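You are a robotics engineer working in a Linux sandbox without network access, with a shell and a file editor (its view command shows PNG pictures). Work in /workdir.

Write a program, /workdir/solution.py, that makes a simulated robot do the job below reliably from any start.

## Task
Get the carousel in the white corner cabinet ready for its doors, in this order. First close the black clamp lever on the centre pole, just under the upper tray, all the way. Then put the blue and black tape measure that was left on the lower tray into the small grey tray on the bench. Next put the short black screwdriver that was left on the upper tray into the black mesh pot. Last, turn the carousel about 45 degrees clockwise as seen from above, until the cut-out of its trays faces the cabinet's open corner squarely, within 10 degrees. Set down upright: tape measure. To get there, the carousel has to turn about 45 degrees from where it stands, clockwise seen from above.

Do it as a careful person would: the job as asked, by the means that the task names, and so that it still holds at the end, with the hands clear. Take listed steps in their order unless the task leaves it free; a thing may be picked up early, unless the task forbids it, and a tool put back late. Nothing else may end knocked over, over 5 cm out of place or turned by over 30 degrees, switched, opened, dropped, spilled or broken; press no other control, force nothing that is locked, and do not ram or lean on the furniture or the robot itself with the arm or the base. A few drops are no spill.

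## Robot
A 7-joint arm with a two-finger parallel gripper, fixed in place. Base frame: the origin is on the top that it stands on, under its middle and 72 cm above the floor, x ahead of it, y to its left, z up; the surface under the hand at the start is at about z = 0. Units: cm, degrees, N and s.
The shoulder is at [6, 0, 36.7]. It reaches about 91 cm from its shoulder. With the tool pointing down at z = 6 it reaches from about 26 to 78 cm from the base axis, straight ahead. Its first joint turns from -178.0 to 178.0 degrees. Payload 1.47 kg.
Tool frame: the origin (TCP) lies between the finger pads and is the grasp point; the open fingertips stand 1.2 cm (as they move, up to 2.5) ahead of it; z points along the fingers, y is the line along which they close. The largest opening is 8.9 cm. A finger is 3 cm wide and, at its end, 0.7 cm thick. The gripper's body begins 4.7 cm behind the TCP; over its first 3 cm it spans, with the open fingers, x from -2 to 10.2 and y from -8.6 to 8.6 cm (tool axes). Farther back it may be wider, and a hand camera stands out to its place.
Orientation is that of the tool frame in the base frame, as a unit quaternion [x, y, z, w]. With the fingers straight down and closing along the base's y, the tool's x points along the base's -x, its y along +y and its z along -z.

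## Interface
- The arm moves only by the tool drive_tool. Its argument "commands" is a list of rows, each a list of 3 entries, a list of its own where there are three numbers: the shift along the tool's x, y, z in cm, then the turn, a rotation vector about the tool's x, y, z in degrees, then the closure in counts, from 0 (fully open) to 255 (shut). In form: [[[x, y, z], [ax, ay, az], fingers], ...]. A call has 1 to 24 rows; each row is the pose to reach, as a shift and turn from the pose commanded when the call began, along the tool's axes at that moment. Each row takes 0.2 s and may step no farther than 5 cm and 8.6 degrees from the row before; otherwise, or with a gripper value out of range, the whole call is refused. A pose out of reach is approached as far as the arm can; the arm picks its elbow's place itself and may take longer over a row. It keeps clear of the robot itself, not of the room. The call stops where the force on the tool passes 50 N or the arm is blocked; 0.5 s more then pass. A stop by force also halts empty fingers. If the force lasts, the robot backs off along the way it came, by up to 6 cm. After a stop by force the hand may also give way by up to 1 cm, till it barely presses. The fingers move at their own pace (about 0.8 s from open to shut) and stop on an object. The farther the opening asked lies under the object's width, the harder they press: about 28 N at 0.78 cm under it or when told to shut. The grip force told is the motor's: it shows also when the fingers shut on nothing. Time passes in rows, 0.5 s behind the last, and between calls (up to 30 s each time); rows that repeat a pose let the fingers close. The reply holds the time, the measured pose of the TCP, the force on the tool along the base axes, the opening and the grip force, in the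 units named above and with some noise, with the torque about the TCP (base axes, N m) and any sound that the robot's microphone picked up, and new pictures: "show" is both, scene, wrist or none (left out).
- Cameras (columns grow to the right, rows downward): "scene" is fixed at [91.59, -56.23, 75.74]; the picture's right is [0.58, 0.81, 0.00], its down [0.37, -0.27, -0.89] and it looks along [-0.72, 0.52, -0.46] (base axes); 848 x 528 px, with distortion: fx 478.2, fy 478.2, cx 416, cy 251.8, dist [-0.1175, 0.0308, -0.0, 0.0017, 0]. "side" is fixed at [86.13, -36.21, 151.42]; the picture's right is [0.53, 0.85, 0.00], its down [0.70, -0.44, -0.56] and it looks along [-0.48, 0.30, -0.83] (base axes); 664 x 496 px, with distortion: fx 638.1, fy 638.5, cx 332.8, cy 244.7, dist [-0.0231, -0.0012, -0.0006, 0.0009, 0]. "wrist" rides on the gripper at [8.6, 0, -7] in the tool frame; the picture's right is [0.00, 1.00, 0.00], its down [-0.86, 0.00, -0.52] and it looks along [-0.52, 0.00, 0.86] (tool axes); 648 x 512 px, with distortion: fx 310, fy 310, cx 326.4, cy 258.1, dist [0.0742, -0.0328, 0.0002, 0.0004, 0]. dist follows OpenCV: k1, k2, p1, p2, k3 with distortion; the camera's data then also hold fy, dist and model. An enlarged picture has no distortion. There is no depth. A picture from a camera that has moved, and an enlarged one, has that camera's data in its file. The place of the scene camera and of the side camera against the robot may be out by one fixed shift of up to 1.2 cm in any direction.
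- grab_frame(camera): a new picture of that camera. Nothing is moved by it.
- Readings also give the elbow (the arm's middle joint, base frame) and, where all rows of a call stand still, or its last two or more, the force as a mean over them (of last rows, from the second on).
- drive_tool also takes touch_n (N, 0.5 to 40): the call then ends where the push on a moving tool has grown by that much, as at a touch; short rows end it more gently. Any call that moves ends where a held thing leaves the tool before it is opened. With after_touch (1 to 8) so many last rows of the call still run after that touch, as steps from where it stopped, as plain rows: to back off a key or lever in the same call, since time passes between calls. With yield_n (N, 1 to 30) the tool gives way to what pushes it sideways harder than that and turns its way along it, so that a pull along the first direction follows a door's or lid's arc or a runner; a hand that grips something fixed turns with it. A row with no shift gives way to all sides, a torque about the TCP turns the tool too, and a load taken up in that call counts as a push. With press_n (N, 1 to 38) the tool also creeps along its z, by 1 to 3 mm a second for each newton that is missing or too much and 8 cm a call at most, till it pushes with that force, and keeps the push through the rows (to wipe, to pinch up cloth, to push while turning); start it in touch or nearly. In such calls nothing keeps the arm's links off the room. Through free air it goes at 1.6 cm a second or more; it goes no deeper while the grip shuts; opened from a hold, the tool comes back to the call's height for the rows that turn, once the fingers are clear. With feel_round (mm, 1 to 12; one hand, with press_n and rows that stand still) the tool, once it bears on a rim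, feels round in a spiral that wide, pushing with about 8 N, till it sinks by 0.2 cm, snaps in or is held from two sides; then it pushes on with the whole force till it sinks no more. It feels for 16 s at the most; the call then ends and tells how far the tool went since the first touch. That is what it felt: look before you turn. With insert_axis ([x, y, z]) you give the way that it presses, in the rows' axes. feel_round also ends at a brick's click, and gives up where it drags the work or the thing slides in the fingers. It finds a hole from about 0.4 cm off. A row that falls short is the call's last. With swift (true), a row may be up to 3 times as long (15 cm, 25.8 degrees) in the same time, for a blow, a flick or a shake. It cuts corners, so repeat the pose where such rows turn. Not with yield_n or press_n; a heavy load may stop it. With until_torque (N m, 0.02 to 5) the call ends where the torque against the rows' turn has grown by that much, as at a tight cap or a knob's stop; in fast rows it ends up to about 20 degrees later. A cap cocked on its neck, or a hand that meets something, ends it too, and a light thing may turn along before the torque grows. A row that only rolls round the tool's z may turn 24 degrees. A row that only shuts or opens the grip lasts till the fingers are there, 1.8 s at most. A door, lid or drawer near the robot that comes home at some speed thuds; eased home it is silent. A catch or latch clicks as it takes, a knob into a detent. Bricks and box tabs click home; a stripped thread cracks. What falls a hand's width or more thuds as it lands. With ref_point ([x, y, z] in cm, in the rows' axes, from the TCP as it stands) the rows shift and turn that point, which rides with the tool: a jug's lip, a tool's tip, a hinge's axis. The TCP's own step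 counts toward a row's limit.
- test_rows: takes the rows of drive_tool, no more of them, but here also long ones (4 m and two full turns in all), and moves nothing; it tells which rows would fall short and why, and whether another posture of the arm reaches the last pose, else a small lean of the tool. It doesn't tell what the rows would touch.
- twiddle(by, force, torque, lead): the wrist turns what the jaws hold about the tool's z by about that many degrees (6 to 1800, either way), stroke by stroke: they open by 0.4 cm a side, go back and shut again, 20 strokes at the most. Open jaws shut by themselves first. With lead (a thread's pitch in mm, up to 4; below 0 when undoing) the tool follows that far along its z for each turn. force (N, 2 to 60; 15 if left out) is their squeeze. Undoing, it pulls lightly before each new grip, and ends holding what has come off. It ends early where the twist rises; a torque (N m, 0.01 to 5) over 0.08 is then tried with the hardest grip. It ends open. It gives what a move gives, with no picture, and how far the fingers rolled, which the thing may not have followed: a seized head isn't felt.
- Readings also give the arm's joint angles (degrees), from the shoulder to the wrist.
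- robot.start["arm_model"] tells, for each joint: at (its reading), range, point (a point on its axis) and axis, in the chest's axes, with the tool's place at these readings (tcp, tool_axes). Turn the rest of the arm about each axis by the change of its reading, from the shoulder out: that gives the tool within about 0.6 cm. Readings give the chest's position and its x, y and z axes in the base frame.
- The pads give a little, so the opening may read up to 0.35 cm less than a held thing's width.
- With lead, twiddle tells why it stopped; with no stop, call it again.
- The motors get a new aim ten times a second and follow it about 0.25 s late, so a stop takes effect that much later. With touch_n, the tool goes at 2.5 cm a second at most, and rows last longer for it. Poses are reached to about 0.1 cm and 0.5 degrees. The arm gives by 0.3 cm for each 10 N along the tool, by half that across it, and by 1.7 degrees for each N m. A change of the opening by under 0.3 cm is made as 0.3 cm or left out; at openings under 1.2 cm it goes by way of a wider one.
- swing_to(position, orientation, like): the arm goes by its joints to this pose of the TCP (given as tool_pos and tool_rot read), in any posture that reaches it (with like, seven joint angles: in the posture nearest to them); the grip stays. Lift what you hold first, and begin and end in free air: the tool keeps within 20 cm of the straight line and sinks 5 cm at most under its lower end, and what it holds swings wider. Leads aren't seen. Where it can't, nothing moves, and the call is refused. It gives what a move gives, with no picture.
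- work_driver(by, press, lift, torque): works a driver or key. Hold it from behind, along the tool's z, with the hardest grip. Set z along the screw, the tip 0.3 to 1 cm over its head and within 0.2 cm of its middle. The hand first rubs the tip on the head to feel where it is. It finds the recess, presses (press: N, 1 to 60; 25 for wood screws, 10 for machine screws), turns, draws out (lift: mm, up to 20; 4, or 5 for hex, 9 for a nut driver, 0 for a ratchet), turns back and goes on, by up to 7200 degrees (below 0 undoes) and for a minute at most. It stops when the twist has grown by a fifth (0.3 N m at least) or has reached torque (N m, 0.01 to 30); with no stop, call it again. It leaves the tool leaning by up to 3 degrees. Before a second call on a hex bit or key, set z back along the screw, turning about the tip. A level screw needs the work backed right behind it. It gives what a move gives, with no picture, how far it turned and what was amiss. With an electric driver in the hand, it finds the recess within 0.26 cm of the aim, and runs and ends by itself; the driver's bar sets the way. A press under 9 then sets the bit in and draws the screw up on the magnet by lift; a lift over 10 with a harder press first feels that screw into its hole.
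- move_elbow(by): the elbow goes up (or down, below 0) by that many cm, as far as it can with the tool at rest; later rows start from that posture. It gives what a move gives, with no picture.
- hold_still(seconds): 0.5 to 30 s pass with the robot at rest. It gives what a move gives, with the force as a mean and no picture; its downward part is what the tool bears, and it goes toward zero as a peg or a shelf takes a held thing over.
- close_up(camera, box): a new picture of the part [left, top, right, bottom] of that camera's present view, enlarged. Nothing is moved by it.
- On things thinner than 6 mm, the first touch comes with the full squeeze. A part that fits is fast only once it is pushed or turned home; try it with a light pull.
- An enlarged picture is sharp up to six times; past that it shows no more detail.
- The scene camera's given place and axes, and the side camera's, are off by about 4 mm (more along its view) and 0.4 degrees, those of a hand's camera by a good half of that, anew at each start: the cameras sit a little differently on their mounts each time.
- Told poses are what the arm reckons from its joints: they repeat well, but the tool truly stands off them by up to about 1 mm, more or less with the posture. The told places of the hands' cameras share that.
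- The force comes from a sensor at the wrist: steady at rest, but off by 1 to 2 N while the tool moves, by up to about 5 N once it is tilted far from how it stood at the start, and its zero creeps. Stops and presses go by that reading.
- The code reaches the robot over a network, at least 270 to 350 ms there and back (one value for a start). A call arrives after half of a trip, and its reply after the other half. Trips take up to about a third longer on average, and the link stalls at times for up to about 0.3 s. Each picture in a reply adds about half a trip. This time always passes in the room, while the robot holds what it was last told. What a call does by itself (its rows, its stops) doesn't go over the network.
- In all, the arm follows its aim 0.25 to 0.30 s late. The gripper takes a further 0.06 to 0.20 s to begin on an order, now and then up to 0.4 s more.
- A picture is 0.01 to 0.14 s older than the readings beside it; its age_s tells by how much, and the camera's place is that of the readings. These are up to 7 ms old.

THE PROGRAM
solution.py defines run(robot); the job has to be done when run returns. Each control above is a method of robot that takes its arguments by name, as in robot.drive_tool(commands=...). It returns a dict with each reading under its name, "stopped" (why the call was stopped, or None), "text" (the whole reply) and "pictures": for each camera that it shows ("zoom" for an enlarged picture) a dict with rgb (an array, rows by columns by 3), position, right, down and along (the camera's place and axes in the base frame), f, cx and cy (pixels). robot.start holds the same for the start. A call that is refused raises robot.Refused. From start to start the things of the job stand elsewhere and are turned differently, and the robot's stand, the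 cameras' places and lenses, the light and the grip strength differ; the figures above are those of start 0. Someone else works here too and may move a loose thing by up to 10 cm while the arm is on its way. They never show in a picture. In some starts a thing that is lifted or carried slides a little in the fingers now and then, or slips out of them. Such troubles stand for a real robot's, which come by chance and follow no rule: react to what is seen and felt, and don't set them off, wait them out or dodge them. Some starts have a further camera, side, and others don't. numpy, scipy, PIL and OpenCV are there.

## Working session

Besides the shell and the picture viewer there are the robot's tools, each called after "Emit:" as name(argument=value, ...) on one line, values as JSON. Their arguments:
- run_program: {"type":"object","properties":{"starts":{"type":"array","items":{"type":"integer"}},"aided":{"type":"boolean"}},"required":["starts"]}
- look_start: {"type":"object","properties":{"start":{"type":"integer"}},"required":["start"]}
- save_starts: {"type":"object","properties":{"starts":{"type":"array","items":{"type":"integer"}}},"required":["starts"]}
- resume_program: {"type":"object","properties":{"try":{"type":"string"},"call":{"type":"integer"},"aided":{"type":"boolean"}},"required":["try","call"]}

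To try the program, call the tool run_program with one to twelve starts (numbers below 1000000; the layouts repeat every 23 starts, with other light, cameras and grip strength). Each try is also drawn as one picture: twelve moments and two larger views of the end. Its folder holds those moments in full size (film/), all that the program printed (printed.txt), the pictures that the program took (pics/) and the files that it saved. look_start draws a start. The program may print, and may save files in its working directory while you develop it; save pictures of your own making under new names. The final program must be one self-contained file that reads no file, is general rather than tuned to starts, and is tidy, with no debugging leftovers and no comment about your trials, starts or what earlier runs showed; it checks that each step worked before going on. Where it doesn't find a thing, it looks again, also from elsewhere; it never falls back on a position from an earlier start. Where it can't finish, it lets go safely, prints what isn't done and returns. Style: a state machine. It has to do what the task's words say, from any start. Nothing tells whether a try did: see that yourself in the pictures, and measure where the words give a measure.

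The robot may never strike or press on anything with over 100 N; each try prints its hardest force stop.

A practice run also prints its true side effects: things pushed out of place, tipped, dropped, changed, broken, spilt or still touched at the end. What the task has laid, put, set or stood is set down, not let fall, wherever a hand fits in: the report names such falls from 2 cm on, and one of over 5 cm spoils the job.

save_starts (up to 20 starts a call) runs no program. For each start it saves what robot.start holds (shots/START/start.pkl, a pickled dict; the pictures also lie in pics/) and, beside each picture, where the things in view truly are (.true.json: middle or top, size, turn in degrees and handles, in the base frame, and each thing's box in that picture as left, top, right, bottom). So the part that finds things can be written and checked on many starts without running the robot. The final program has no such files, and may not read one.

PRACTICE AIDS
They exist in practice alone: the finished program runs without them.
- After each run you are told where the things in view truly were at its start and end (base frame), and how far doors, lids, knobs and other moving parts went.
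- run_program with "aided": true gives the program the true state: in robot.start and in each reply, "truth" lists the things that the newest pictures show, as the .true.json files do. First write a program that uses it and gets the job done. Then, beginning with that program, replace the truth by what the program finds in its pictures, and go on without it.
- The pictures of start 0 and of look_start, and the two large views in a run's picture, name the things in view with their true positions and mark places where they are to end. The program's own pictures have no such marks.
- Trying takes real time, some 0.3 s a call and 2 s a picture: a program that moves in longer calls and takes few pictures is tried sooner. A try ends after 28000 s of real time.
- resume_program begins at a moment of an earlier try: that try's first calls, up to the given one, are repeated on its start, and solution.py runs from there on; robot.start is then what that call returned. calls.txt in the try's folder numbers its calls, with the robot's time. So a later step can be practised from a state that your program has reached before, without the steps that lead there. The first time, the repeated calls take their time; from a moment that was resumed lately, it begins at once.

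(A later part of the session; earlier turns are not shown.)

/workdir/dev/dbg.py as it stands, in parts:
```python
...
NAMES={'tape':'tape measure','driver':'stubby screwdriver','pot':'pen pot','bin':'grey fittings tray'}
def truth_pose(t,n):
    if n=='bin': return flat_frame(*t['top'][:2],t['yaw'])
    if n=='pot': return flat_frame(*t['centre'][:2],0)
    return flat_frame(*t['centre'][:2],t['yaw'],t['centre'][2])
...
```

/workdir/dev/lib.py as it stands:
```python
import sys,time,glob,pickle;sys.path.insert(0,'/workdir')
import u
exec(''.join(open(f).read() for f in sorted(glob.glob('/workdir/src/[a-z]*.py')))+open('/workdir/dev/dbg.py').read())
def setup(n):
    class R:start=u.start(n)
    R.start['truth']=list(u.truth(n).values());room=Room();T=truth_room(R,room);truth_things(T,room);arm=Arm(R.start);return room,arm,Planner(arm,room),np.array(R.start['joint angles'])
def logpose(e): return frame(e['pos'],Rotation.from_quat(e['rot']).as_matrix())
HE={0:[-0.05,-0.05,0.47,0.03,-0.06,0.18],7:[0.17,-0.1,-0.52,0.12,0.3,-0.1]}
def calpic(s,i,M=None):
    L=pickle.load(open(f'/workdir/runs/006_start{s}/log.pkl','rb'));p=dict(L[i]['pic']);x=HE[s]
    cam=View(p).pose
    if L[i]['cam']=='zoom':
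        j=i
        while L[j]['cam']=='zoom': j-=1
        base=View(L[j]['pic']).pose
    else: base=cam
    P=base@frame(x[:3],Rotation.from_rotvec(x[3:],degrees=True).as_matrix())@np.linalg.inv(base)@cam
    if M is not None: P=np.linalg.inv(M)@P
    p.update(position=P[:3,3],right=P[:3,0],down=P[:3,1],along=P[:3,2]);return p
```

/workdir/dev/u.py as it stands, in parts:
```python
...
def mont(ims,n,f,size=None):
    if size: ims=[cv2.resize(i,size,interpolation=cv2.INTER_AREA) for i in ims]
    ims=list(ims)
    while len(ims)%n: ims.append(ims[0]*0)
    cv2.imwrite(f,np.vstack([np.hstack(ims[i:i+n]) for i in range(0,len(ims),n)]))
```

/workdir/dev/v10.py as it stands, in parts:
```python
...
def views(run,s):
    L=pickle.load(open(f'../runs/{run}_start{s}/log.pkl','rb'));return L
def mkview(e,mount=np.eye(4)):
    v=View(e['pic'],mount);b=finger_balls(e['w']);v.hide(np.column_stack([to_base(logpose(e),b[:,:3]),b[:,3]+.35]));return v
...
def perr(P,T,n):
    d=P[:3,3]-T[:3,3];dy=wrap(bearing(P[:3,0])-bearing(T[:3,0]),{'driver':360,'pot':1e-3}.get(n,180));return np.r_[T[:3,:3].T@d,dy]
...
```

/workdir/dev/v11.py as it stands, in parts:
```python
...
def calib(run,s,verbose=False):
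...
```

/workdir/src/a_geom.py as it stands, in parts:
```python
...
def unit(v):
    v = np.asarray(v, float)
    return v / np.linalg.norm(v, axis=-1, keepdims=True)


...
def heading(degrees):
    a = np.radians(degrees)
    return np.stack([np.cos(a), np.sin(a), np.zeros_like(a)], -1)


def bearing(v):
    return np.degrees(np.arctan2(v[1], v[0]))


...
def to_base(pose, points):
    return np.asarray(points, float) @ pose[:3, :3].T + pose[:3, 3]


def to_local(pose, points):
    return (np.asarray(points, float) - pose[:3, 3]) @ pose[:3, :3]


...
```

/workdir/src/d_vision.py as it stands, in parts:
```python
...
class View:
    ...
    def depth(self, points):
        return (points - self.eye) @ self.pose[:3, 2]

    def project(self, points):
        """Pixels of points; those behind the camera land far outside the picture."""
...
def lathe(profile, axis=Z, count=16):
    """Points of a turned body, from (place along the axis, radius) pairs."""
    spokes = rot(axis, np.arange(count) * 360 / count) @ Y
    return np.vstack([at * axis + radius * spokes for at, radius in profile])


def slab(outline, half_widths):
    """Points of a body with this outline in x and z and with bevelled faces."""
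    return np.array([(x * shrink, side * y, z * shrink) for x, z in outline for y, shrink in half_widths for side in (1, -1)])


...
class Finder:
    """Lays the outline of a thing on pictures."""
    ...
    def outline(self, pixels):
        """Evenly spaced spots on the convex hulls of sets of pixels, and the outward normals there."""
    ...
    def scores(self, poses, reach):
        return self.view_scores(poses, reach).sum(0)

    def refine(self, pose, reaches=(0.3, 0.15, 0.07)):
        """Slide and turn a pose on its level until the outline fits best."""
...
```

```bash
cd /workdir; for f in v9.py v10.py v11.py g3.py g6.py fake.py; do echo "#### $f"; cat dev/$f; done; ls runs/007_start0 runs/007_start0/pics | head -80
```

```text
#### v9.py
from lib import *
from multiprocessing import Pool
cv2.setNumThreads(1)
S=list(range(23))+list(range(1012,1052))
def one(s):
    st=u.start(s);M=u.cab(s);o=[]
    for cams in (('scene','wrist'),('scene','wrist','side')):
        t=time.time();V=[View(st['pictures'][c]) for c in cams];V[1].hide(np.column_stack([to_base(logpose(dict(pos=st['tool_pos'],rot=st['tool_rot'])),finger_balls(8.89)[:,:3]),finger_balls(8.89)[:,3]+.5]))
        C=guess_cabinet(V);d,r=offset(M,C);o+=[*d[:2],r[2],time.time()-t]
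    return o
if __name__=='__main__':
    R=np.array(Pool(2).map(one,S));print(np.abs(R).max(0),R.std(0),R.mean(0))
    for s,r in zip(S,R):
        if np.abs(r[[0,1,2,4,5,6]]).max()>1.4: print(s,r)
#### v10.py
from lib import *
def views(run,s):
    L=pickle.load(open(f'../runs/{run}_start{s}/log.pkl','rb'));return L
def mkview(e,mount=np.eye(4)):
    v=View(e['pic'],mount);b=finger_balls(e['w']);v.hide(np.column_stack([to_base(logpose(e),b[:,:3]),b[:,3]+.35]));return v
def draw(v,F,pose,rgb,col=(0,255,0)):
    im=np.ascontiguousarray(rgb[:,:,::-1])
    im=(255*(im/255.)**0.7).astype(np.uint8);im[v.clear<.5]//=2
    for pts,w in F.looks.parts:
        sp,n=F.outline(v.project(to_base(pose,pts))[None])
        for p in sp[0]: cv2.circle(im,tuple(np.round(p*4).astype(int).tolist()),6,col,-1,cv2.LINE_AA,2)
    return im
def perr(P,T,n):
    d=P[:3,3]-T[:3,3];dy=wrap(bearing(P[:3,0])-bearing(T[:3,0]),{'driver':360,'pot':1e-3}.get(n,180));return np.r_[T[:3,:3].T@d,dy]
if __name__=='__main__':
  ims=[]
  for run,s,items in (('007',0,[(0,'driver'),(2,'pot'),(4,'bin'),(6,'tape'),(12,'tape'),(14,'tape'),(23,'driver'),(25,'driver')]),('007',4,[(0,'driver'),(2,'pot'),(4,'bin'),(6,'tape'),(12,'tape'),(14,'tape'),(23,'driver')])):
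    room,*_=setup(s);L=views(run,s);x=HE.get(s,[0]*6);mount=frame(x[:3],Rotation.from_rotvec(x[3:],degrees=True).as_matrix())
    for i,n in items:
        T={t['name']:t for t in L[i]['truth']};TP=truth_pose(T[NAMES[n]],n);t0=time.time()
        v=mkview(L[i],mount);F=Finder(LOOKS[n],[v]);P=F.search(room,LEVELS if n in('tape','driver') else (0.,),np.zeros(3),200);t1=time.time()
        z=mkview(L[i+1],mount);G=Finder(LOOKS[n],[z]);Q=G.refine(P[0])
        print(s,i,n,perr(P[0],TP,n),F.scores(P,0.2)[:4],'zoom',perr(Q,TP,n),np.r_[G.scores(Q[None],.2),G.scores(Q[None],.07)],'%.1f %.1f'%(t1-t0,time.time()-t1))
        ims.append(draw(z,G,Q,L[i+1]['pic']['rgb']))
  u.mont(ims,4,'../m.png',(400,316))
#### v11.py
from v10 import *
def calib(run,s,verbose=False):
    room,*_=setup(s%23);L=views(run,s);R=RibFit();car=room.carousel.copy();true=car[:3,3].copy();first=True
    for i,e in enumerate(L):
        if e['cam']!='wrist' or 'pos' not in e: continue
        v=mkview(e,R.mount);c=to_local(room.cabinet,v.eye)
        if c[0]>60 or e['tag']=='bench' or 'pot' in e['tag'] or 'bin' in e['tag']: continue
        lev=UPPER_TRAY if c[2]>44 else LOWER_TRAY;T={t['name']:t for t in e['truth']};turn=T['carousel']['now'] if 'carousel' in T else 45
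        car=frame(car[:3,3],(room.cabinet@flat_frame(0,0,turn))[:3,:3]);t0=time.time()
        if first: car=shifted(car,[2,-1.7,0]);car=shifted(car,rib_shift(v,car,lev));first=False
        p=R.add(v,car,lev)
        if p is not None: car[:3,3]=p
        tn=rib_turn(v,frame(car[:3,3],room.cabinet[:3,:3]),lev,20)
        if verbose: print(run,s,i,e['tag'],None if p is None else p-true,R.error,'turn',turn,tn,'%.1f'%(time.time()-t0))
    return R.mount,L,room
if __name__=='__main__':
    for run,s in (('006',0),('006',7),('007',0),('007',4),('008',2),('008',5)): calib(run,s,True)
#### g3.py
from lib import *
rng=np.random.default_rng(1)
def desc(room,G):
    d=room.cabinet[:3,:3].T@-G[:3,2];return 'az%4d t%2d c%+d'%(bearing(d),np.degrees(np.arccos(d[2])),np.sign(G[2,0]))
if __name__=='__main__':
  for n in (2,3,4,6,7,8,10,12,13,17,18,20):
    room,arm,pl,q0=setup(n);room.lever_opening=0;S=Strategist(pl)
    for k in range(2):
        t0=time.time()
        P=room.things['tape']=room.things['tape']@flat_frame(0,0,45*k)
        ways=S.picks('tape',list(tape_grasps()),q0);o='NO PLACE';t1=time.time()
        for j,(g,a,b) in enumerate(ways):
            pl_=S.places('tape',list(tape_places(room.things['bin'])),g,b,9)
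            if pl_:
                o='#%d w%.0f tw%d flat%d %s r%.1f%.0s'%(j,g.width,g.twist,g.flat,desc(room,pick_course(P,g)[3]),pl.arm_clearance(b,g.width)[0],a.round());t2=time.time()
                load=carried('tape',g.tool);keep=room.things.pop('tape')
                ps=PathSearch(pl,b,[x[1] for x in pl_],g.width,load);w=ps.find(60);prof=None if w is None else ps.gaps(np.vstack([ps.line(x,y) for x,y in zip(w,w[1:])])).min(1);room.things['tape']=keep;o+=' prof %s'%(None if w is None else [round(float(p.min()),1) for p in np.array_split(prof,6)])
                o+=' path %s %.1fs'%(None if w is None else (len(w),int(sum(pl.effort(x,y) for x,y in zip(w,w[1:])))),time.time()-t2);break
        print(n,to_local(room.cabinet,P[:3,3])[:2],len(ways),o,'%.1f %.1f'%(t1-t0,time.time()-t0))
#### g6.py
from lib import *
room,arm,pl,q0=setup(0)
T=arm.pose(np.array([-9,-44,-62,154,-34,85,-159.]))[0];T[:3,3]=[0.01,-0.05,9.12];print(T.round(2),np.degrees(np.arccos(-T[2,2])))
b=finger_balls(4.12);P=to_base(T,b[:,:3]);d=pot_distance(P)-b[:,3]
for i in np.argsort(d)[:4]: print(b[i],P[i],d[i])
def clear(tools,b):
    P=b[:,:3]@tools[:,:3,:3].swapaxes(1,2)+tools[:,None,:3,3]
    return (pot_distance(P)-b[:,3]).min(1)
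for lam in (0,-15,-30,-45,-55):
  for cx in (-3.2,-3.6):
    G=driver_grasp(lam,0,3.5,0,1 if lam>0 else -1).tool
    ax=np.linspace(-8,8,1601);loc=to_local(G,ax[:,None]*X);ok=(abs(loc[:,0])<1.5)&(loc[:,2]<2.4)
    G=shifted(G,(cx-ax[ok].mean())*X);o='lam %3d cx %.1f tcpx %.1f|'%(lam,cx,G[0,3])
    for h in (0,1.0,1.5,2,3):
        c_=[(l,off) for l in range(-30,31,5) for off in np.arange(-2.4,2.41,0.2)]
        D=np.array([frame([off,0,0.7+h]-4.75*rot(Y,90+l)[:,0],rot(Y,90+l)) for l,off in c_])
        ins=np.abs((D[:,:3,:3]@[-3.3,0,0]+D[:,:3,3])[:,0])<1.3
        r=np.where(ins,clear(D@G,pl.hand_balls(4.1,None)),-9);i=r.argmax();o+=' h%.1f: %.2f l%3d off%4.1f t%2d;'%(h,r[i],*c_[i],np.degrees(np.arccos(-(D[i]@G)[2,2])))
    print(o)
#### fake.py
import sys,time;sys.path.insert(0,'/workdir')
import u,numpy as np
from scipy.spatial.transform import Rotation
class Fake:
    class Refused(Exception):pass
    def __init__(s,n,S):
        s.start=u.start(n);s.start['truth']=list(u.truth(n).values());s.arm=S.Arm(s.start);s.q=np.array(s.start['joint angles']);s.w=8.89;s.t=0;s.S=S
    def rep(s):
        p=s.arm.pose(s.q)[0]
        return {'joint angles':s.q.tolist(),'tool_pos':np.round(p[:3,3],2).tolist(),'tool_rot':Rotation.from_matrix(p[:3,:3]).as_quat(),'grip_width':s.w,'grasp_force':0,'contact_force':[0,0,0],'stopped':None,'t':round(time.process_time(),1),'text':''}
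    def swing_to(s,position,orientation,like): s.q=np.array(like);return s.rep()
    def drive_tool(s,commands,**k):
        p=s.arm.pose(s.q)[0];s.t+=1
        for a,b,c in commands:
            s.q=s.arm.reach(p@s.S.frame(a,Rotation.from_rotvec(b,degrees=True).as_matrix()),s.q)[0][0];s.w=max(8.89*(1-c/255),getattr(s,"held",0.6) if c==255 else 0)
        return s.rep()
    def grab_frame(s,camera): s.start['truth'][[t['name'] for t in s.start['truth']].index('tray clamp lever')]['now']=70 if s.t<1 else 0;s.start['truth'][[t['name'] for t in s.start['truth']].index('carousel')]['now']=45 if s.t<40 else 0;return {'pictures':{camera:s.start['pictures'][camera]}}
    def close_up(s,camera,box): return {'pictures':{'zoom':s.start['pictures'][camera]}}
if __name__=='__main__':
    import solution as S
    for n in sys.argv[1:]: print('=====',n);S.run(Fake(int(n),S))
runs/007_start0:
calls.txt
film
film.png
log.pkl
pics
printed.txt
solution.py

runs/007_start0/pics:
000_scene.json
000_scene.png
000_side.json
000_side.png
000_wrist.json
000_wrist.png
002_wrist.json
002_wrist.png
003_zoom.json
003_zoom.png
009_wrist.json
009_wrist.png
011_zoom.json
011_zoom.png
012_wrist.json
012_wrist.png
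013_zoom.json
013_zoom.png
017_wrist.json
017_wrist.png
018_zoom.json
018_zoom.png
019_wrist.json
019_wrist.png
020_zoom.json
020_zoom.png
054_wrist.json
054_wrist.png
055_zoom.json
055_zoom.png
056_wrist.json
056_wrist.png
057_zoom.json
057_zoom.png
061_wrist.json
061_wrist.png
062_zoom.json
062_zoom.png
075_wrist.json
075_wrist.png
076_zoom.json
076_zoom.png
086_wrist.json
086_wrist.png
087_zoom.json
087_zoom.png
088_zoom.json
088_zoom.png
094_wrist.json
094_wrist.png
095_zoom.json
095_zoom.png
104_wrist.json
104_wrist.png
105_zoom.json
105_zoom.png
128_wrist.json
128_wrist.png
129_zoom.json
129_zoom.png
143_wrist.json
143_wrist.png
144_zoom.json
144_zoom.png
157_wrist.json
157_wrist.png
158_zoom.json
158_zoom.png
168_wrist.json
168_wrist.png
```

View /workdir/start0/pics/000_scene.png

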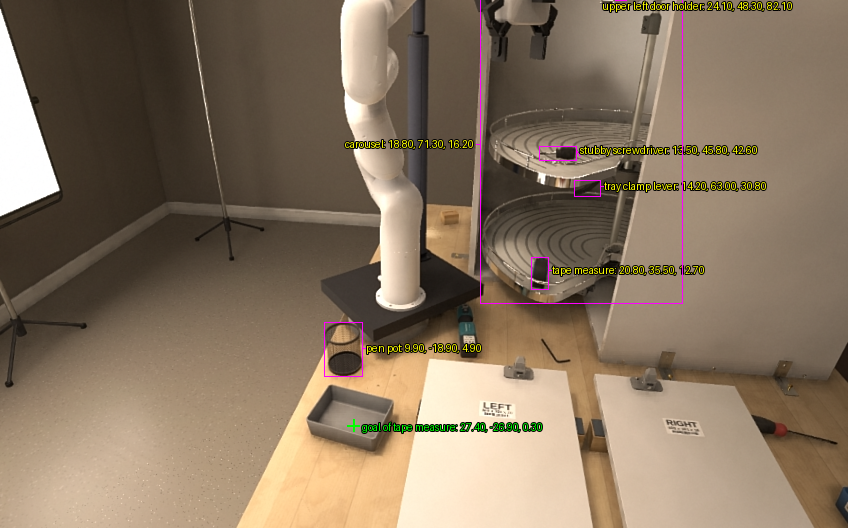

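View /workdir/start0/pics/000_side.png

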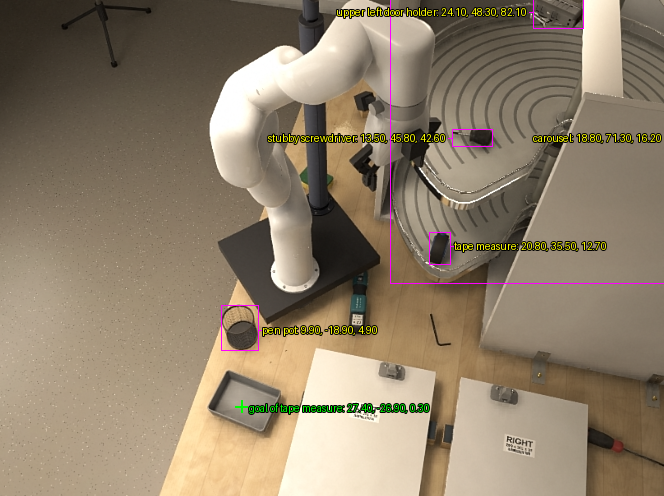

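```bash
cd /workdir/dev; cat > v12.py <<'E'
from v11 import *
def tapeviews(n='tape'):
    out=[]
    for run,s in (('006',0),('006',7),('007',0),('007',4),('008',0),('008',2),('008',4),('008',5),('009',2),('009',5),('009',9),('009',11),('009',15),('009',18)):
        try: m,L,room=calib(run,s)
        except Exception as e: print(run,s,'fail',e);continue
        print(run,s,m[:3,3],[(i,e['tag'],e['cam']) for i,e in enumerate(L)])
        out.append((run,s,m))
    pickle.dump(out,open('mounts.pkl','wb'))
if __name__=='__main__': tapeviews()
E
python v12.py
```

```text
006 0 [-0.09 -0.06  0.42] [(0, 'upper', 'wrist'), (1, 'upper', 'zoom'), (2, 'sd', 'wrist'), (3, 'sd', 'zoom'), (4, 'front', 'wrist'), (5, 'lower', 'wrist'), (6, 'lower', 'zoom'), (7, 'lower', 'zoom'), (8, 'tape', 'wrist'), (9, 'tape', 'zoom'), (10, 'tape', 'wrist'), (11, 'tape', 'zoom'), (12, 'bench', 'wrist'), (13, 'bench', 'zoom'), (14, 'bench', 'zoom')]
006 7 [ 0.16 -0.14 -0.48] [(0, 'upper', 'wrist'), (1, 'upper', 'zoom'), (2, 'sd', 'wrist'), (3, 'sd', 'zoom'), (4, 'front', 'wrist'), (5, 'lower', 'wrist'), (6, 'lower', 'zoom'), (7, 'lower', 'zoom'), (8, 'tape', 'wrist'), (9, 'tape', 'zoom'), (10, 'tape', 'wrist'), (11, 'tape', 'zoom'), (12, 'bench', 'wrist'), (13, 'bench', 'zoom'), (14, 'bench', 'zoom')]
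007 0 [-0.1  -0.16  0.36] [(0, 'upper', 'wrist'), (1, 'upper', 'zoom'), (2, 'bench', 'wrist'), (3, 'bench', 'zoom'), (4, 'bench', 'wrist'), (5, 'bench', 'zoom'), (6, 'lower', 'wrist'), (7, 'lower', 'zoom'), (8, 'lower', 'wrist'), (9, 'lower', 'zoom'), (10, 'lower', 'wrist'), (11, 'lower', 'zoom'), (12, 'lower', 'wrist'), (13, 'lower', 'zoom'), (14, 'confirm tape', 'wrist'), (15, 'confirm tape', 'zoom'), (16, 'confirm bin', 'wrist'), (17, 'confirm bin', 'zoom'), (18, 'bench', 'wrist'), (19, 'bench', 'zoom'), (20, 'bench', 'zoom'), (21, 'upper', 'wrist'), (22, 'upper', 'zoom'), (23, 'confirm driver', 'wrist'), (24, 'confirm driver', 'zoom'), (25, 'upper', 'wrist'), (26, 'upper', 'zoom'), (27, 'confirm driver', 'wrist'), (28, 'confirm driver', 'zoom'), (29, 'confirm pot', 'wrist'), (30, 'confirm pot', 'zoom'), (31, 'bench', 'wrist'), (32, 'bench', 'zoom'), (33, 'bench', 'zoom'), (34, 'upper', 'wrist')]
007 4 [-0.1  -0.19  0.05] [(0, 'upper', 'wrist'), (1, 'upper', 'zoom'), (2, 'bench', 'wrist'), (3, 'bench', 'zoom'), (4, 'bench', 'wrist'), (5, 'bench', 'zoom'), (6, 'lower', 'wrist'), (7, 'lower', 'zoom'), (8, 'lower', 'wrist'), (9, 'lower', 'zoom'), (10, 'lower', 'wrist'), (11, 'lower', 'zoom'), (12, 'lower', 'wrist'), (13, 'lower', 'zoom'), (14, 'confirm tape', 'wrist'), (15, 'confirm tape', 'zoom'), (16, 'confirm bin', 'wrist'), (17, 'confirm bin', 'zoom'), (18, 'bench', 'wrist'), (19, 'bench', 'zoom'), (20, 'bench', 'zoom'), (21, 'upper', 'wrist'), (22, 'upper', 'zoom'), (23, 'confirm driver', 'wrist'), (24, 'confirm driver', 'zoom'), (25, 'confirm pot', 'wrist'), (26, 'confirm pot', 'zoom'), (27, 'bench', 'wrist'), (28, 'bench', 'zoom'), (29, 'bench', 'zoom'), (30, 'upper', 'wrist')]
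008 0 [0. 0. 0.] []
008 2 [-0.01  0.02 -0.  ] [(0, 'bench', 'wrist'), (1, 'bench', 'zoom'), (2, 'bench', 'wrist'), (3, 'bench', 'zoom'), (4, 'upper', 'wrist'), (5, 'upper', 'zoom'), (6, 'confirm driver', 'wrist'), (7, 'confirm driver', 'zoom'), (8, 'confirm pot', 'wrist'), (9, 'confirm pot', 'zoom'), (10, 'bench', 'wrist'), (11, 'bench', 'zoom'), (12, 'bench', 'zoom')]
008 4 [-0.1  -0.22 -0.05] [(0, 'bench', 'wrist'), (1, 'bench', 'zoom'), (2, 'bench', 'wrist'), (3, 'bench', 'zoom'), (4, 'upper', 'wrist'), (5, 'upper', 'zoom'), (6, 'confirm driver', 'wrist'), (7, 'confirm driver', 'zoom'), (8, 'upper', 'wrist'), (9, 'upper', 'zoom'), (10, 'confirm driver', 'wrist'), (11, 'confirm driver', 'zoom'), (12, 'upper', 'wrist'), (13, 'upper', 'zoom'), (14, 'confirm driver', 'wrist'), (15, 'confirm driver', 'zoom'), (16, 'upper', 'wrist'), (17, 'upper', 'zoom'), (18, 'upper', 'wrist'), (19, 'upper', 'zoom'), (20, 'upper', 'wrist'), (21, 'upper', 'zoom'), (22, 'upper', 'wrist'), (23, 'upper', 'zoom'), (24, 'upper', 'wrist'), (25, 'upper', 'zoom')]
008 5 [ 0.16 -0.22 -0.12] [(0, 'bench', 'wrist'), (1, 'bench', 'zoom'), (2, 'bench', 'wrist'), (3, 'bench', 'zoom'), (4, 'upper', 'wrist'), (5, 'upper', 'zoom'), (6, 'confirm driver', 'wrist'), (7, 'confirm driver', 'zoom'), (8, 'upper', 'wrist'), (9, 'upper', 'zoom'), (10, 'confirm driver', 'wrist'), (11, 'confirm driver', 'zoom'), (12, 'upper', 'wrist'), (13, 'upper', 'wrist'), (14, 'upper', 'wrist'), (15, 'upper', 'wrist'), (16, 'upper', 'wrist'), (17, 'upper', 'wrist')]
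009 2 [-0.02  0.04 -0.  ] [(0, 'upper', 'wrist'), (1, 'upper', 'zoom'), (2, 'held', 'wrist'), (3, 'held', 'wrist'), (4, 'held', 'wrist'), (5, 'held', 'wrist'), (6, 'held', 'wrist'), (7, 'held', 'wrist'), (8, 'held', 'wrist'), (9, 'held', 'wrist'), (10, 'held', 'wrist'), (11, 'held', 'wrist'), (12, 'held', 'wrist')]
009 5 [ 0.04 -0.25 -0.07] [(0, 'upper', 'wrist'), (1, 'upper', 'zoom'), (2, 'held', 'wrist'), (3, 'held', 'wrist'), (4, 'held', 'wrist'), (5, 'held', 'wrist'), (6, 'held', 'wrist'), (7, 'held', 'wrist'), (8, 'held', 'wrist'), (9, 'held', 'wrist'), (10, 'held', 'wrist'), (11, 'held', 'wrist'), (12, 'held', 'wrist')]
009 9 [ 0.04 -0.21  0.17] [(0, 'upper', 'wrist'), (1, 'upper', 'zoom'), (2, 'held', 'wrist'), (3, 'held', 'wrist'), (4, 'held', 'wrist'), (5, 'held', 'wrist'), (6, 'held', 'wrist'), (7, 'held', 'wrist'), (8, 'held', 'wrist'), (9, 'held', 'wrist'), (10, 'held', 'wrist'), (11, 'held', 'wrist'), (12, 'held', 'wrist')]
009 11 [ 0.03 -0.23  0.31] [(0, 'upper', 'wrist'), (1, 'upper', 'zoom'), (2, 'held', 'wrist'), (3, 'held', 'wrist'), (4, 'held', 'wrist'), (5, 'held', 'wrist'), (6, 'held', 'wrist'), (7, 'held', 'wrist'), (8, 'held', 'wrist'), (9, 'held', 'wrist'), (10, 'held', 'wrist'), (11, 'held', 'wrist'), (12, 'held', 'wrist')]
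009 15 [-0.02 -0.    0.28] [(0, 'upper', 'wrist'), (1, 'upper', 'zoom')]
009 18 [-0.01 -0.01  0.54] [(0, 'upper', 'wrist'), (1, 'upper', 'zoom')]
```

```bash
cd /workdir/dev; cat > v13.py <<'E'
from v10 import *
MS={(r,s):m for r,s,m in pickle.load(open('mounts.pkl','rb'))}
TV=[('006',0,(7,9,11)),('006',7,(7,9,11)),('007',0,(7,15,19)),('007',4,(7,15,19))]
def items(TV,n):
    for run,s,idx in TV:
        L=views(run,s)
        for i in idx:
            T={t['name']:t for t in L[i]['truth']}
            if NAMES[n] not in T: T={t['name']:t for t in L[i-1]['truth']}
            yield run,s,i,mkview(L[i],MS[run,s]),truth_pose(T[NAMES[n]],n),L[i]['pic']['rgb']
def crop(v,P,im,r=5.5,size=400):
    c=v.project(P[:3,3]);k=size/2/(r*v.f/v.depth(P[:3,3]));M=np.array([[k,0,size/2-k*c[0]],[0,k,size/2-k*c[1]]]);return cv2.warpAffine(im,M,(size,size),flags=cv2.INTER_CUBIC),M
if __name__=='__main__':
    ims=[]
    for run,s,i,v,P,rgb in items(TV,'tape'):
        im,M=crop(v,P,np.ascontiguousarray((255*(rgb[:,:,::-1]/255.)**0.55).astype(np.uint8)))
        F=Finder(LOOKS['tape'],[v]);sp,_=F.outline(v.project(to_base(P,F.looks.parts[0][0]))[None])
        for p in sp[0]@M[:,:2].T+M[:,2]: cv2.circle(im,tuple(np.round(p).astype(int).tolist()),1,(0,255,0),-1)
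        e=unit(to_local(P,v.eye));cv2.putText(im,'%s %d %d az%d el%d'%(run,s,i,bearing(e),np.degrees(np.arcsin(e[2]))),(5,15),0,.5,(0,0,255),1)
        ims.append(im)
    u.mont(ims,4,'../m.png')
E
python v13.py
```

```text
(no output)
```

View /workdir/m.png

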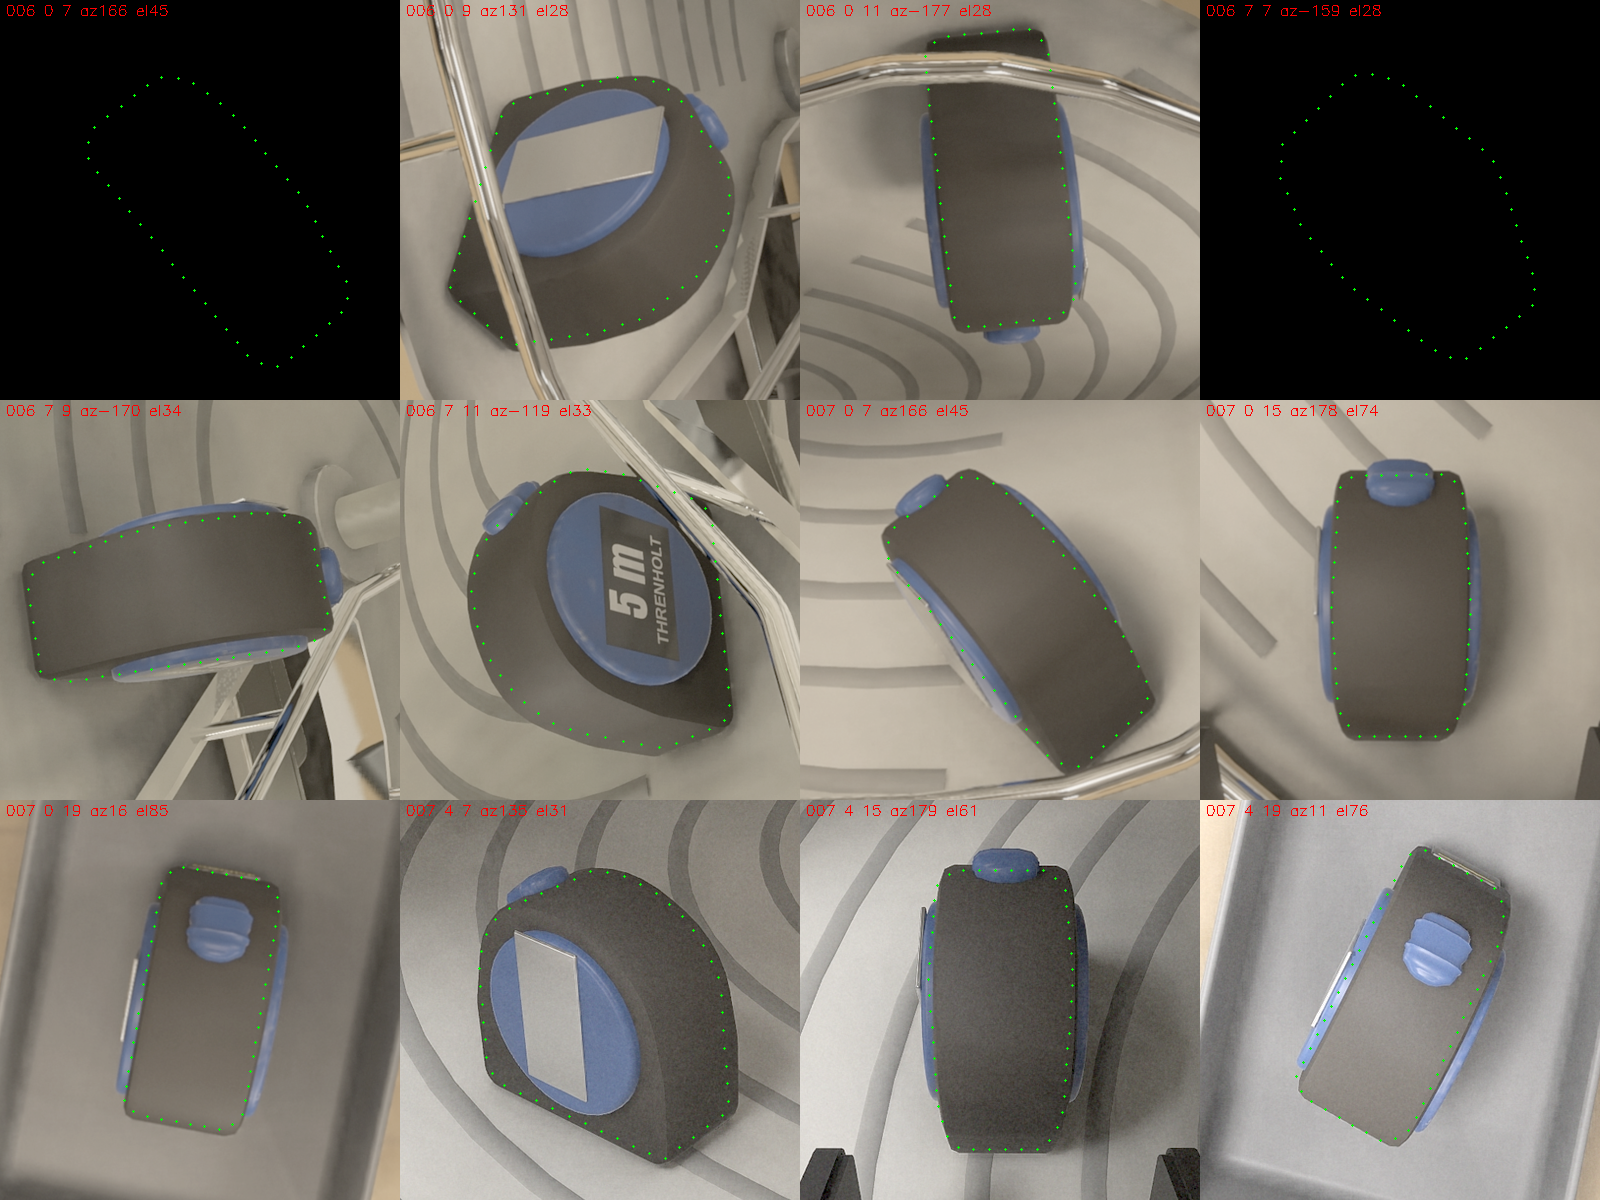

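```bash
cd /workdir/dev; cat > v14.py <<'E'
from v13 import *
TV=[('006',0,(9,11)),('006',7,(9,11)),('007',0,(7,15,19)),('007',4,(7,15,19))]
IT=list(items(TV,'tape'))
ANG=np.array([0,22,45,68,90,112,135,158,180.])
def shape(x):
    out=[(-x[0],-3.35),(x[1],-3.35)]+[(r*np.cos(np.radians(a)),r*np.sin(np.radians(a))-0.1) for a,r in zip(ANG,x[2:11])]
    body=slab(out,[(x[11],1.0),(x[11]+0.2,0.94)])
    disc=lathe([(-x[12],x[13]),(x[12],x[13])],Z,16)[:,[0,2,1]]+[x[14],0,x[15]]
    return np.vstack([body,disc])
FS=[Finder(LOOKS['tape'],[it[3]]) for it in IT];PS=[it[4] for it in IT]
def cost(x,reach):
    L=LOOKS['tape']._replace(parts=[(shape(x),1.0)]);c=0
    for F,P in zip(FS,PS): F.looks=L;c-=F.scores(P[None],reach)[0]
    return c/len(FS)
Finder.DIRECTIONS=heading(np.arange(0,360,7.5))[:,:2].T
x=np.array([3.55,3.55]+[3.5]*9+[1.15,1.55,2.3,0,-0.1])
for reach in (0.2,0.1,0.1):
    r=minimize(cost,x,args=(reach,),method='Powell',bounds=[(v-0.4,v+0.4) for v in x],options=dict(maxiter=3,xtol=0.01));x=r.x;print(r.fun,x)
    cost(x,reach);new=[F.refine(P,(0.15,0.07)) for F,P in zip(FS,PS)]
    print(np.array([perr(Q,it[4],'tape') for Q,it in zip(new,IT)]).T)
ims=[]
for (run,s,i,v,P,rgb),F,Q in zip(IT,FS,new):
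    im,M=crop(v,P,np.ascontiguousarray((255*(rgb[:,:,::-1]/255.)**0.55).astype(np.uint8)))
    for PP,col in ((P,(0,255,0)),(Q,(0,0,255))):
        sp,_=F.outline(v.project(to_base(PP,F.looks.parts[0][0]))[None])
        for p in sp[0]@M[:,:2].T+M[:,2]: cv2.circle(im,tuple(np.round(p).astype(int).tolist()),1,col,-1)
    ims.append(im)
u.mont(ims,4,'../m.png')
E
time python v14.py
```

```text
-0.8343609491984049 [ 3.52  3.41  3.51  3.29  3.77  3.42  3.47  3.43  3.69  3.53  3.66  1.42  1.92  2.31 -0.3   0.29]
[[ 0.12  0.11  0.17 -0.    0.21 -0.02  0.01 -0.13  0.04  0.07]
 [-0.13 -0.06  0.25  0.07 -0.1   0.04 -0.08  0.05 -0.09 -0.16]
 [ 0.    0.    0.    0.    0.    0.    0.    0.    0.    0.  ]
 [-0.69 -1.07  2.83 -3.17 -1.33 -0.37 -0.69 -0.75 -1.73 -0.13]]
-0.7263763825098672 [ 3.48  3.5   3.45  3.2   3.84  3.63  3.49  3.54  3.74  3.53  3.66  1.36  1.85  2.59 -0.3   0.42]
[[-0.01  0.15  0.09 -0.09  0.1  -0.05  0.03 -0.21  0.02  0.  ]
 [-0.01 -0.01  0.2  -0.02 -0.1   0.03 -0.02  0.14 -0.03 -0.13]
 [ 0.    0.    0.    0.    0.    0.    0.    0.    0.    0.  ]
 [ 0.32  0.8   2.51  1.17 -3.2   0.   -0.69 -0.11  0.64 -0.56]]
-0.7218267281850179 [ 3.5   3.5   3.46  3.11  3.61  3.65  3.49  3.33  3.72  3.51  3.67  1.36  1.85  2.54 -0.35  0.44]
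[[ 0.02  0.1   0.12 -0.05 -0.04 -0.02  0.03 -0.12  0.    0.  ]
 [-0.05 -0.03  0.17  0.01 -0.06  0.04  0.01  0.1  -0.11 -0.13]
 [ 0.    0.    0.    0.    0.    0.    0.    0.    0.    0.  ]
 [ 0.    0.    2.   -0.53 -2.93 -0.24 -1.44  0.45 -1.73 -0.43]]
real	0m3.707s
user	0m3.726s
sys	0m0.197s
```

View /workdir/m.png

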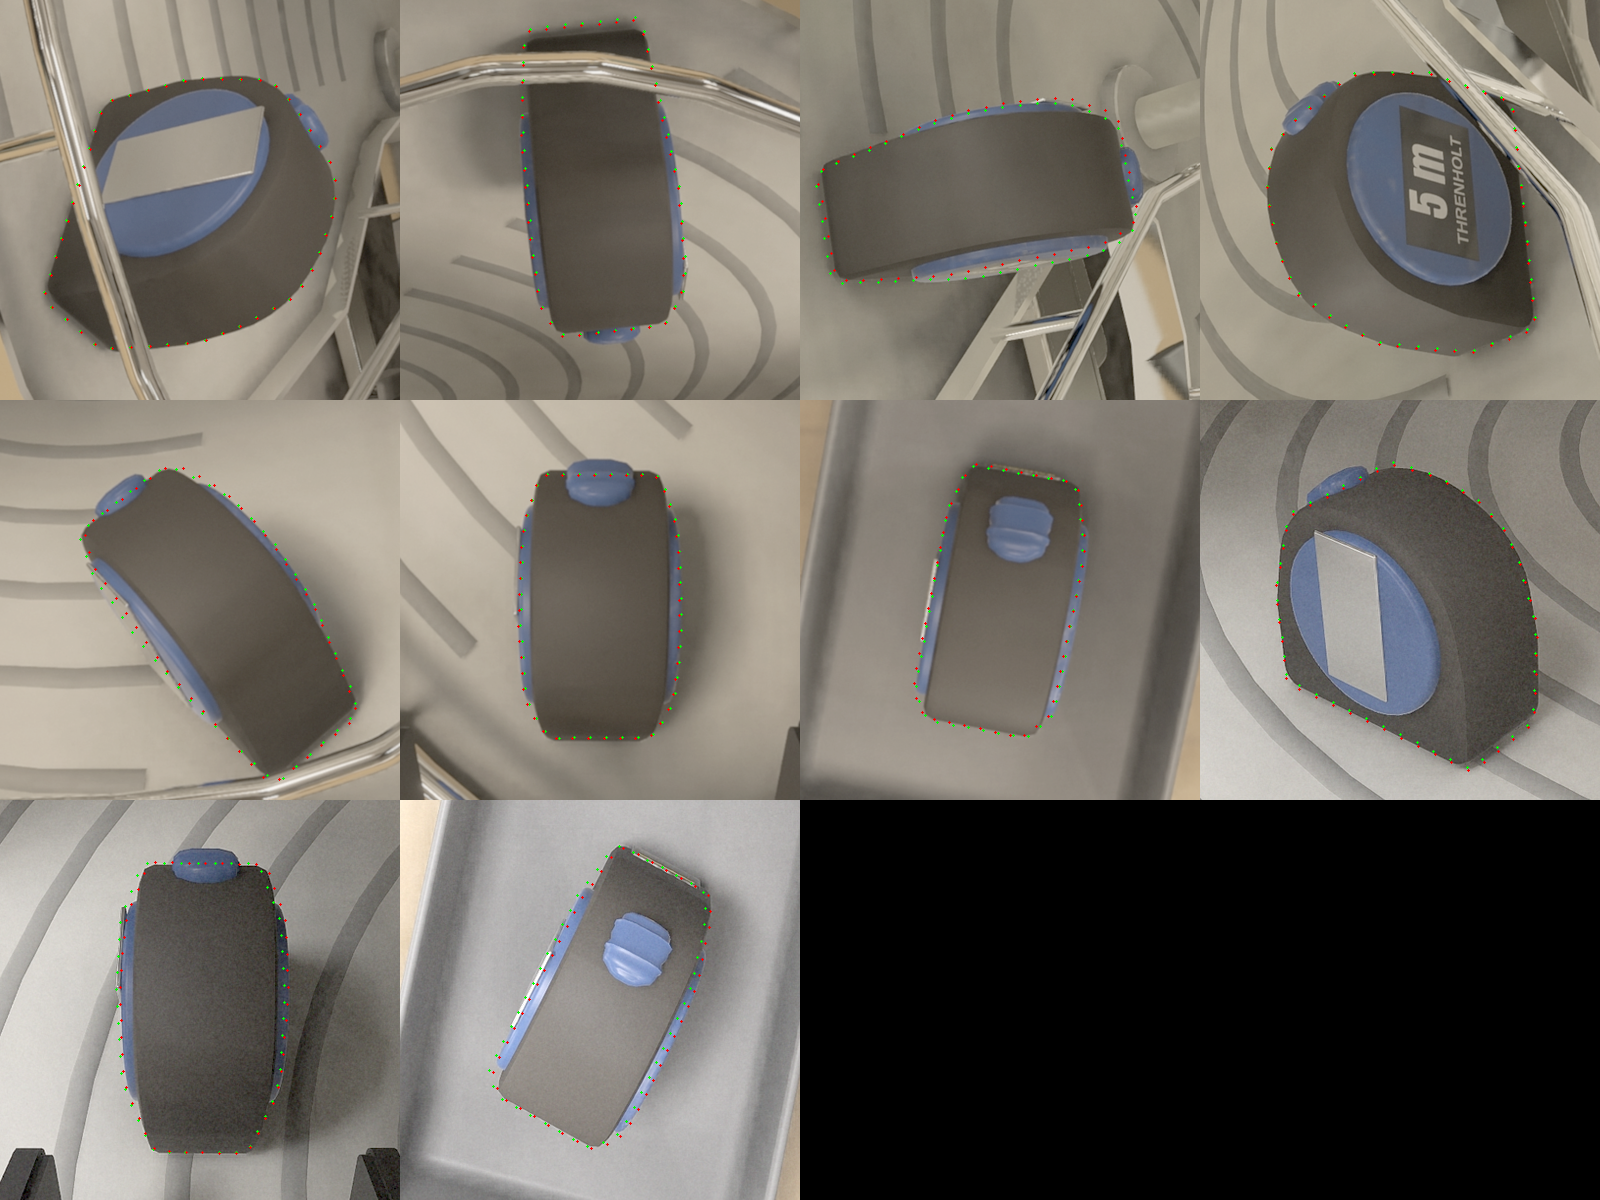

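```bash
cd /workdir/dev; cat > v15.py <<'E'
from v13 import *
DV=[('006',0,(1,3)),('006',7,(1,3)),('007',0,(1,24,26,28)),('007',4,(1,24)),('008',2,(5,7)),('008',5,(5,7,9,11)),('009',9,(1,)),('009',11,(1,)),('009',15,(1,)),('009',18,(1,))]
if __name__=='__main__':
    ims=[]
    for run,s,i,v,P,rgb in items(DV,'driver'):
        im,M=crop(v,P,np.ascontiguousarray((255*(rgb[:,:,::-1]/255.)**0.55).astype(np.uint8)),6,320)
        F=Finder(LOOKS['driver'],[v])
        for part in F.looks.parts:
          sp,_=F.outline(v.project(to_base(P,part[0]))[None])
          for p in sp[0]@M[:,:2].T+M[:,2]: cv2.circle(im,tuple(np.round(p).astype(int).tolist()),1,(0,255,0),-1)
        e=unit(to_local(P,v.eye));cv2.putText(im,'%s %d %d az%d el%d'%(run,s,i,bearing(e),np.degrees(np.arcsin(e[2]))),(5,15),0,.5,(0,0,255),1)
        ims.append(im)
    u.mont(ims,5,'../m.png')
E
python v15.py
```

```text
(no output)
```

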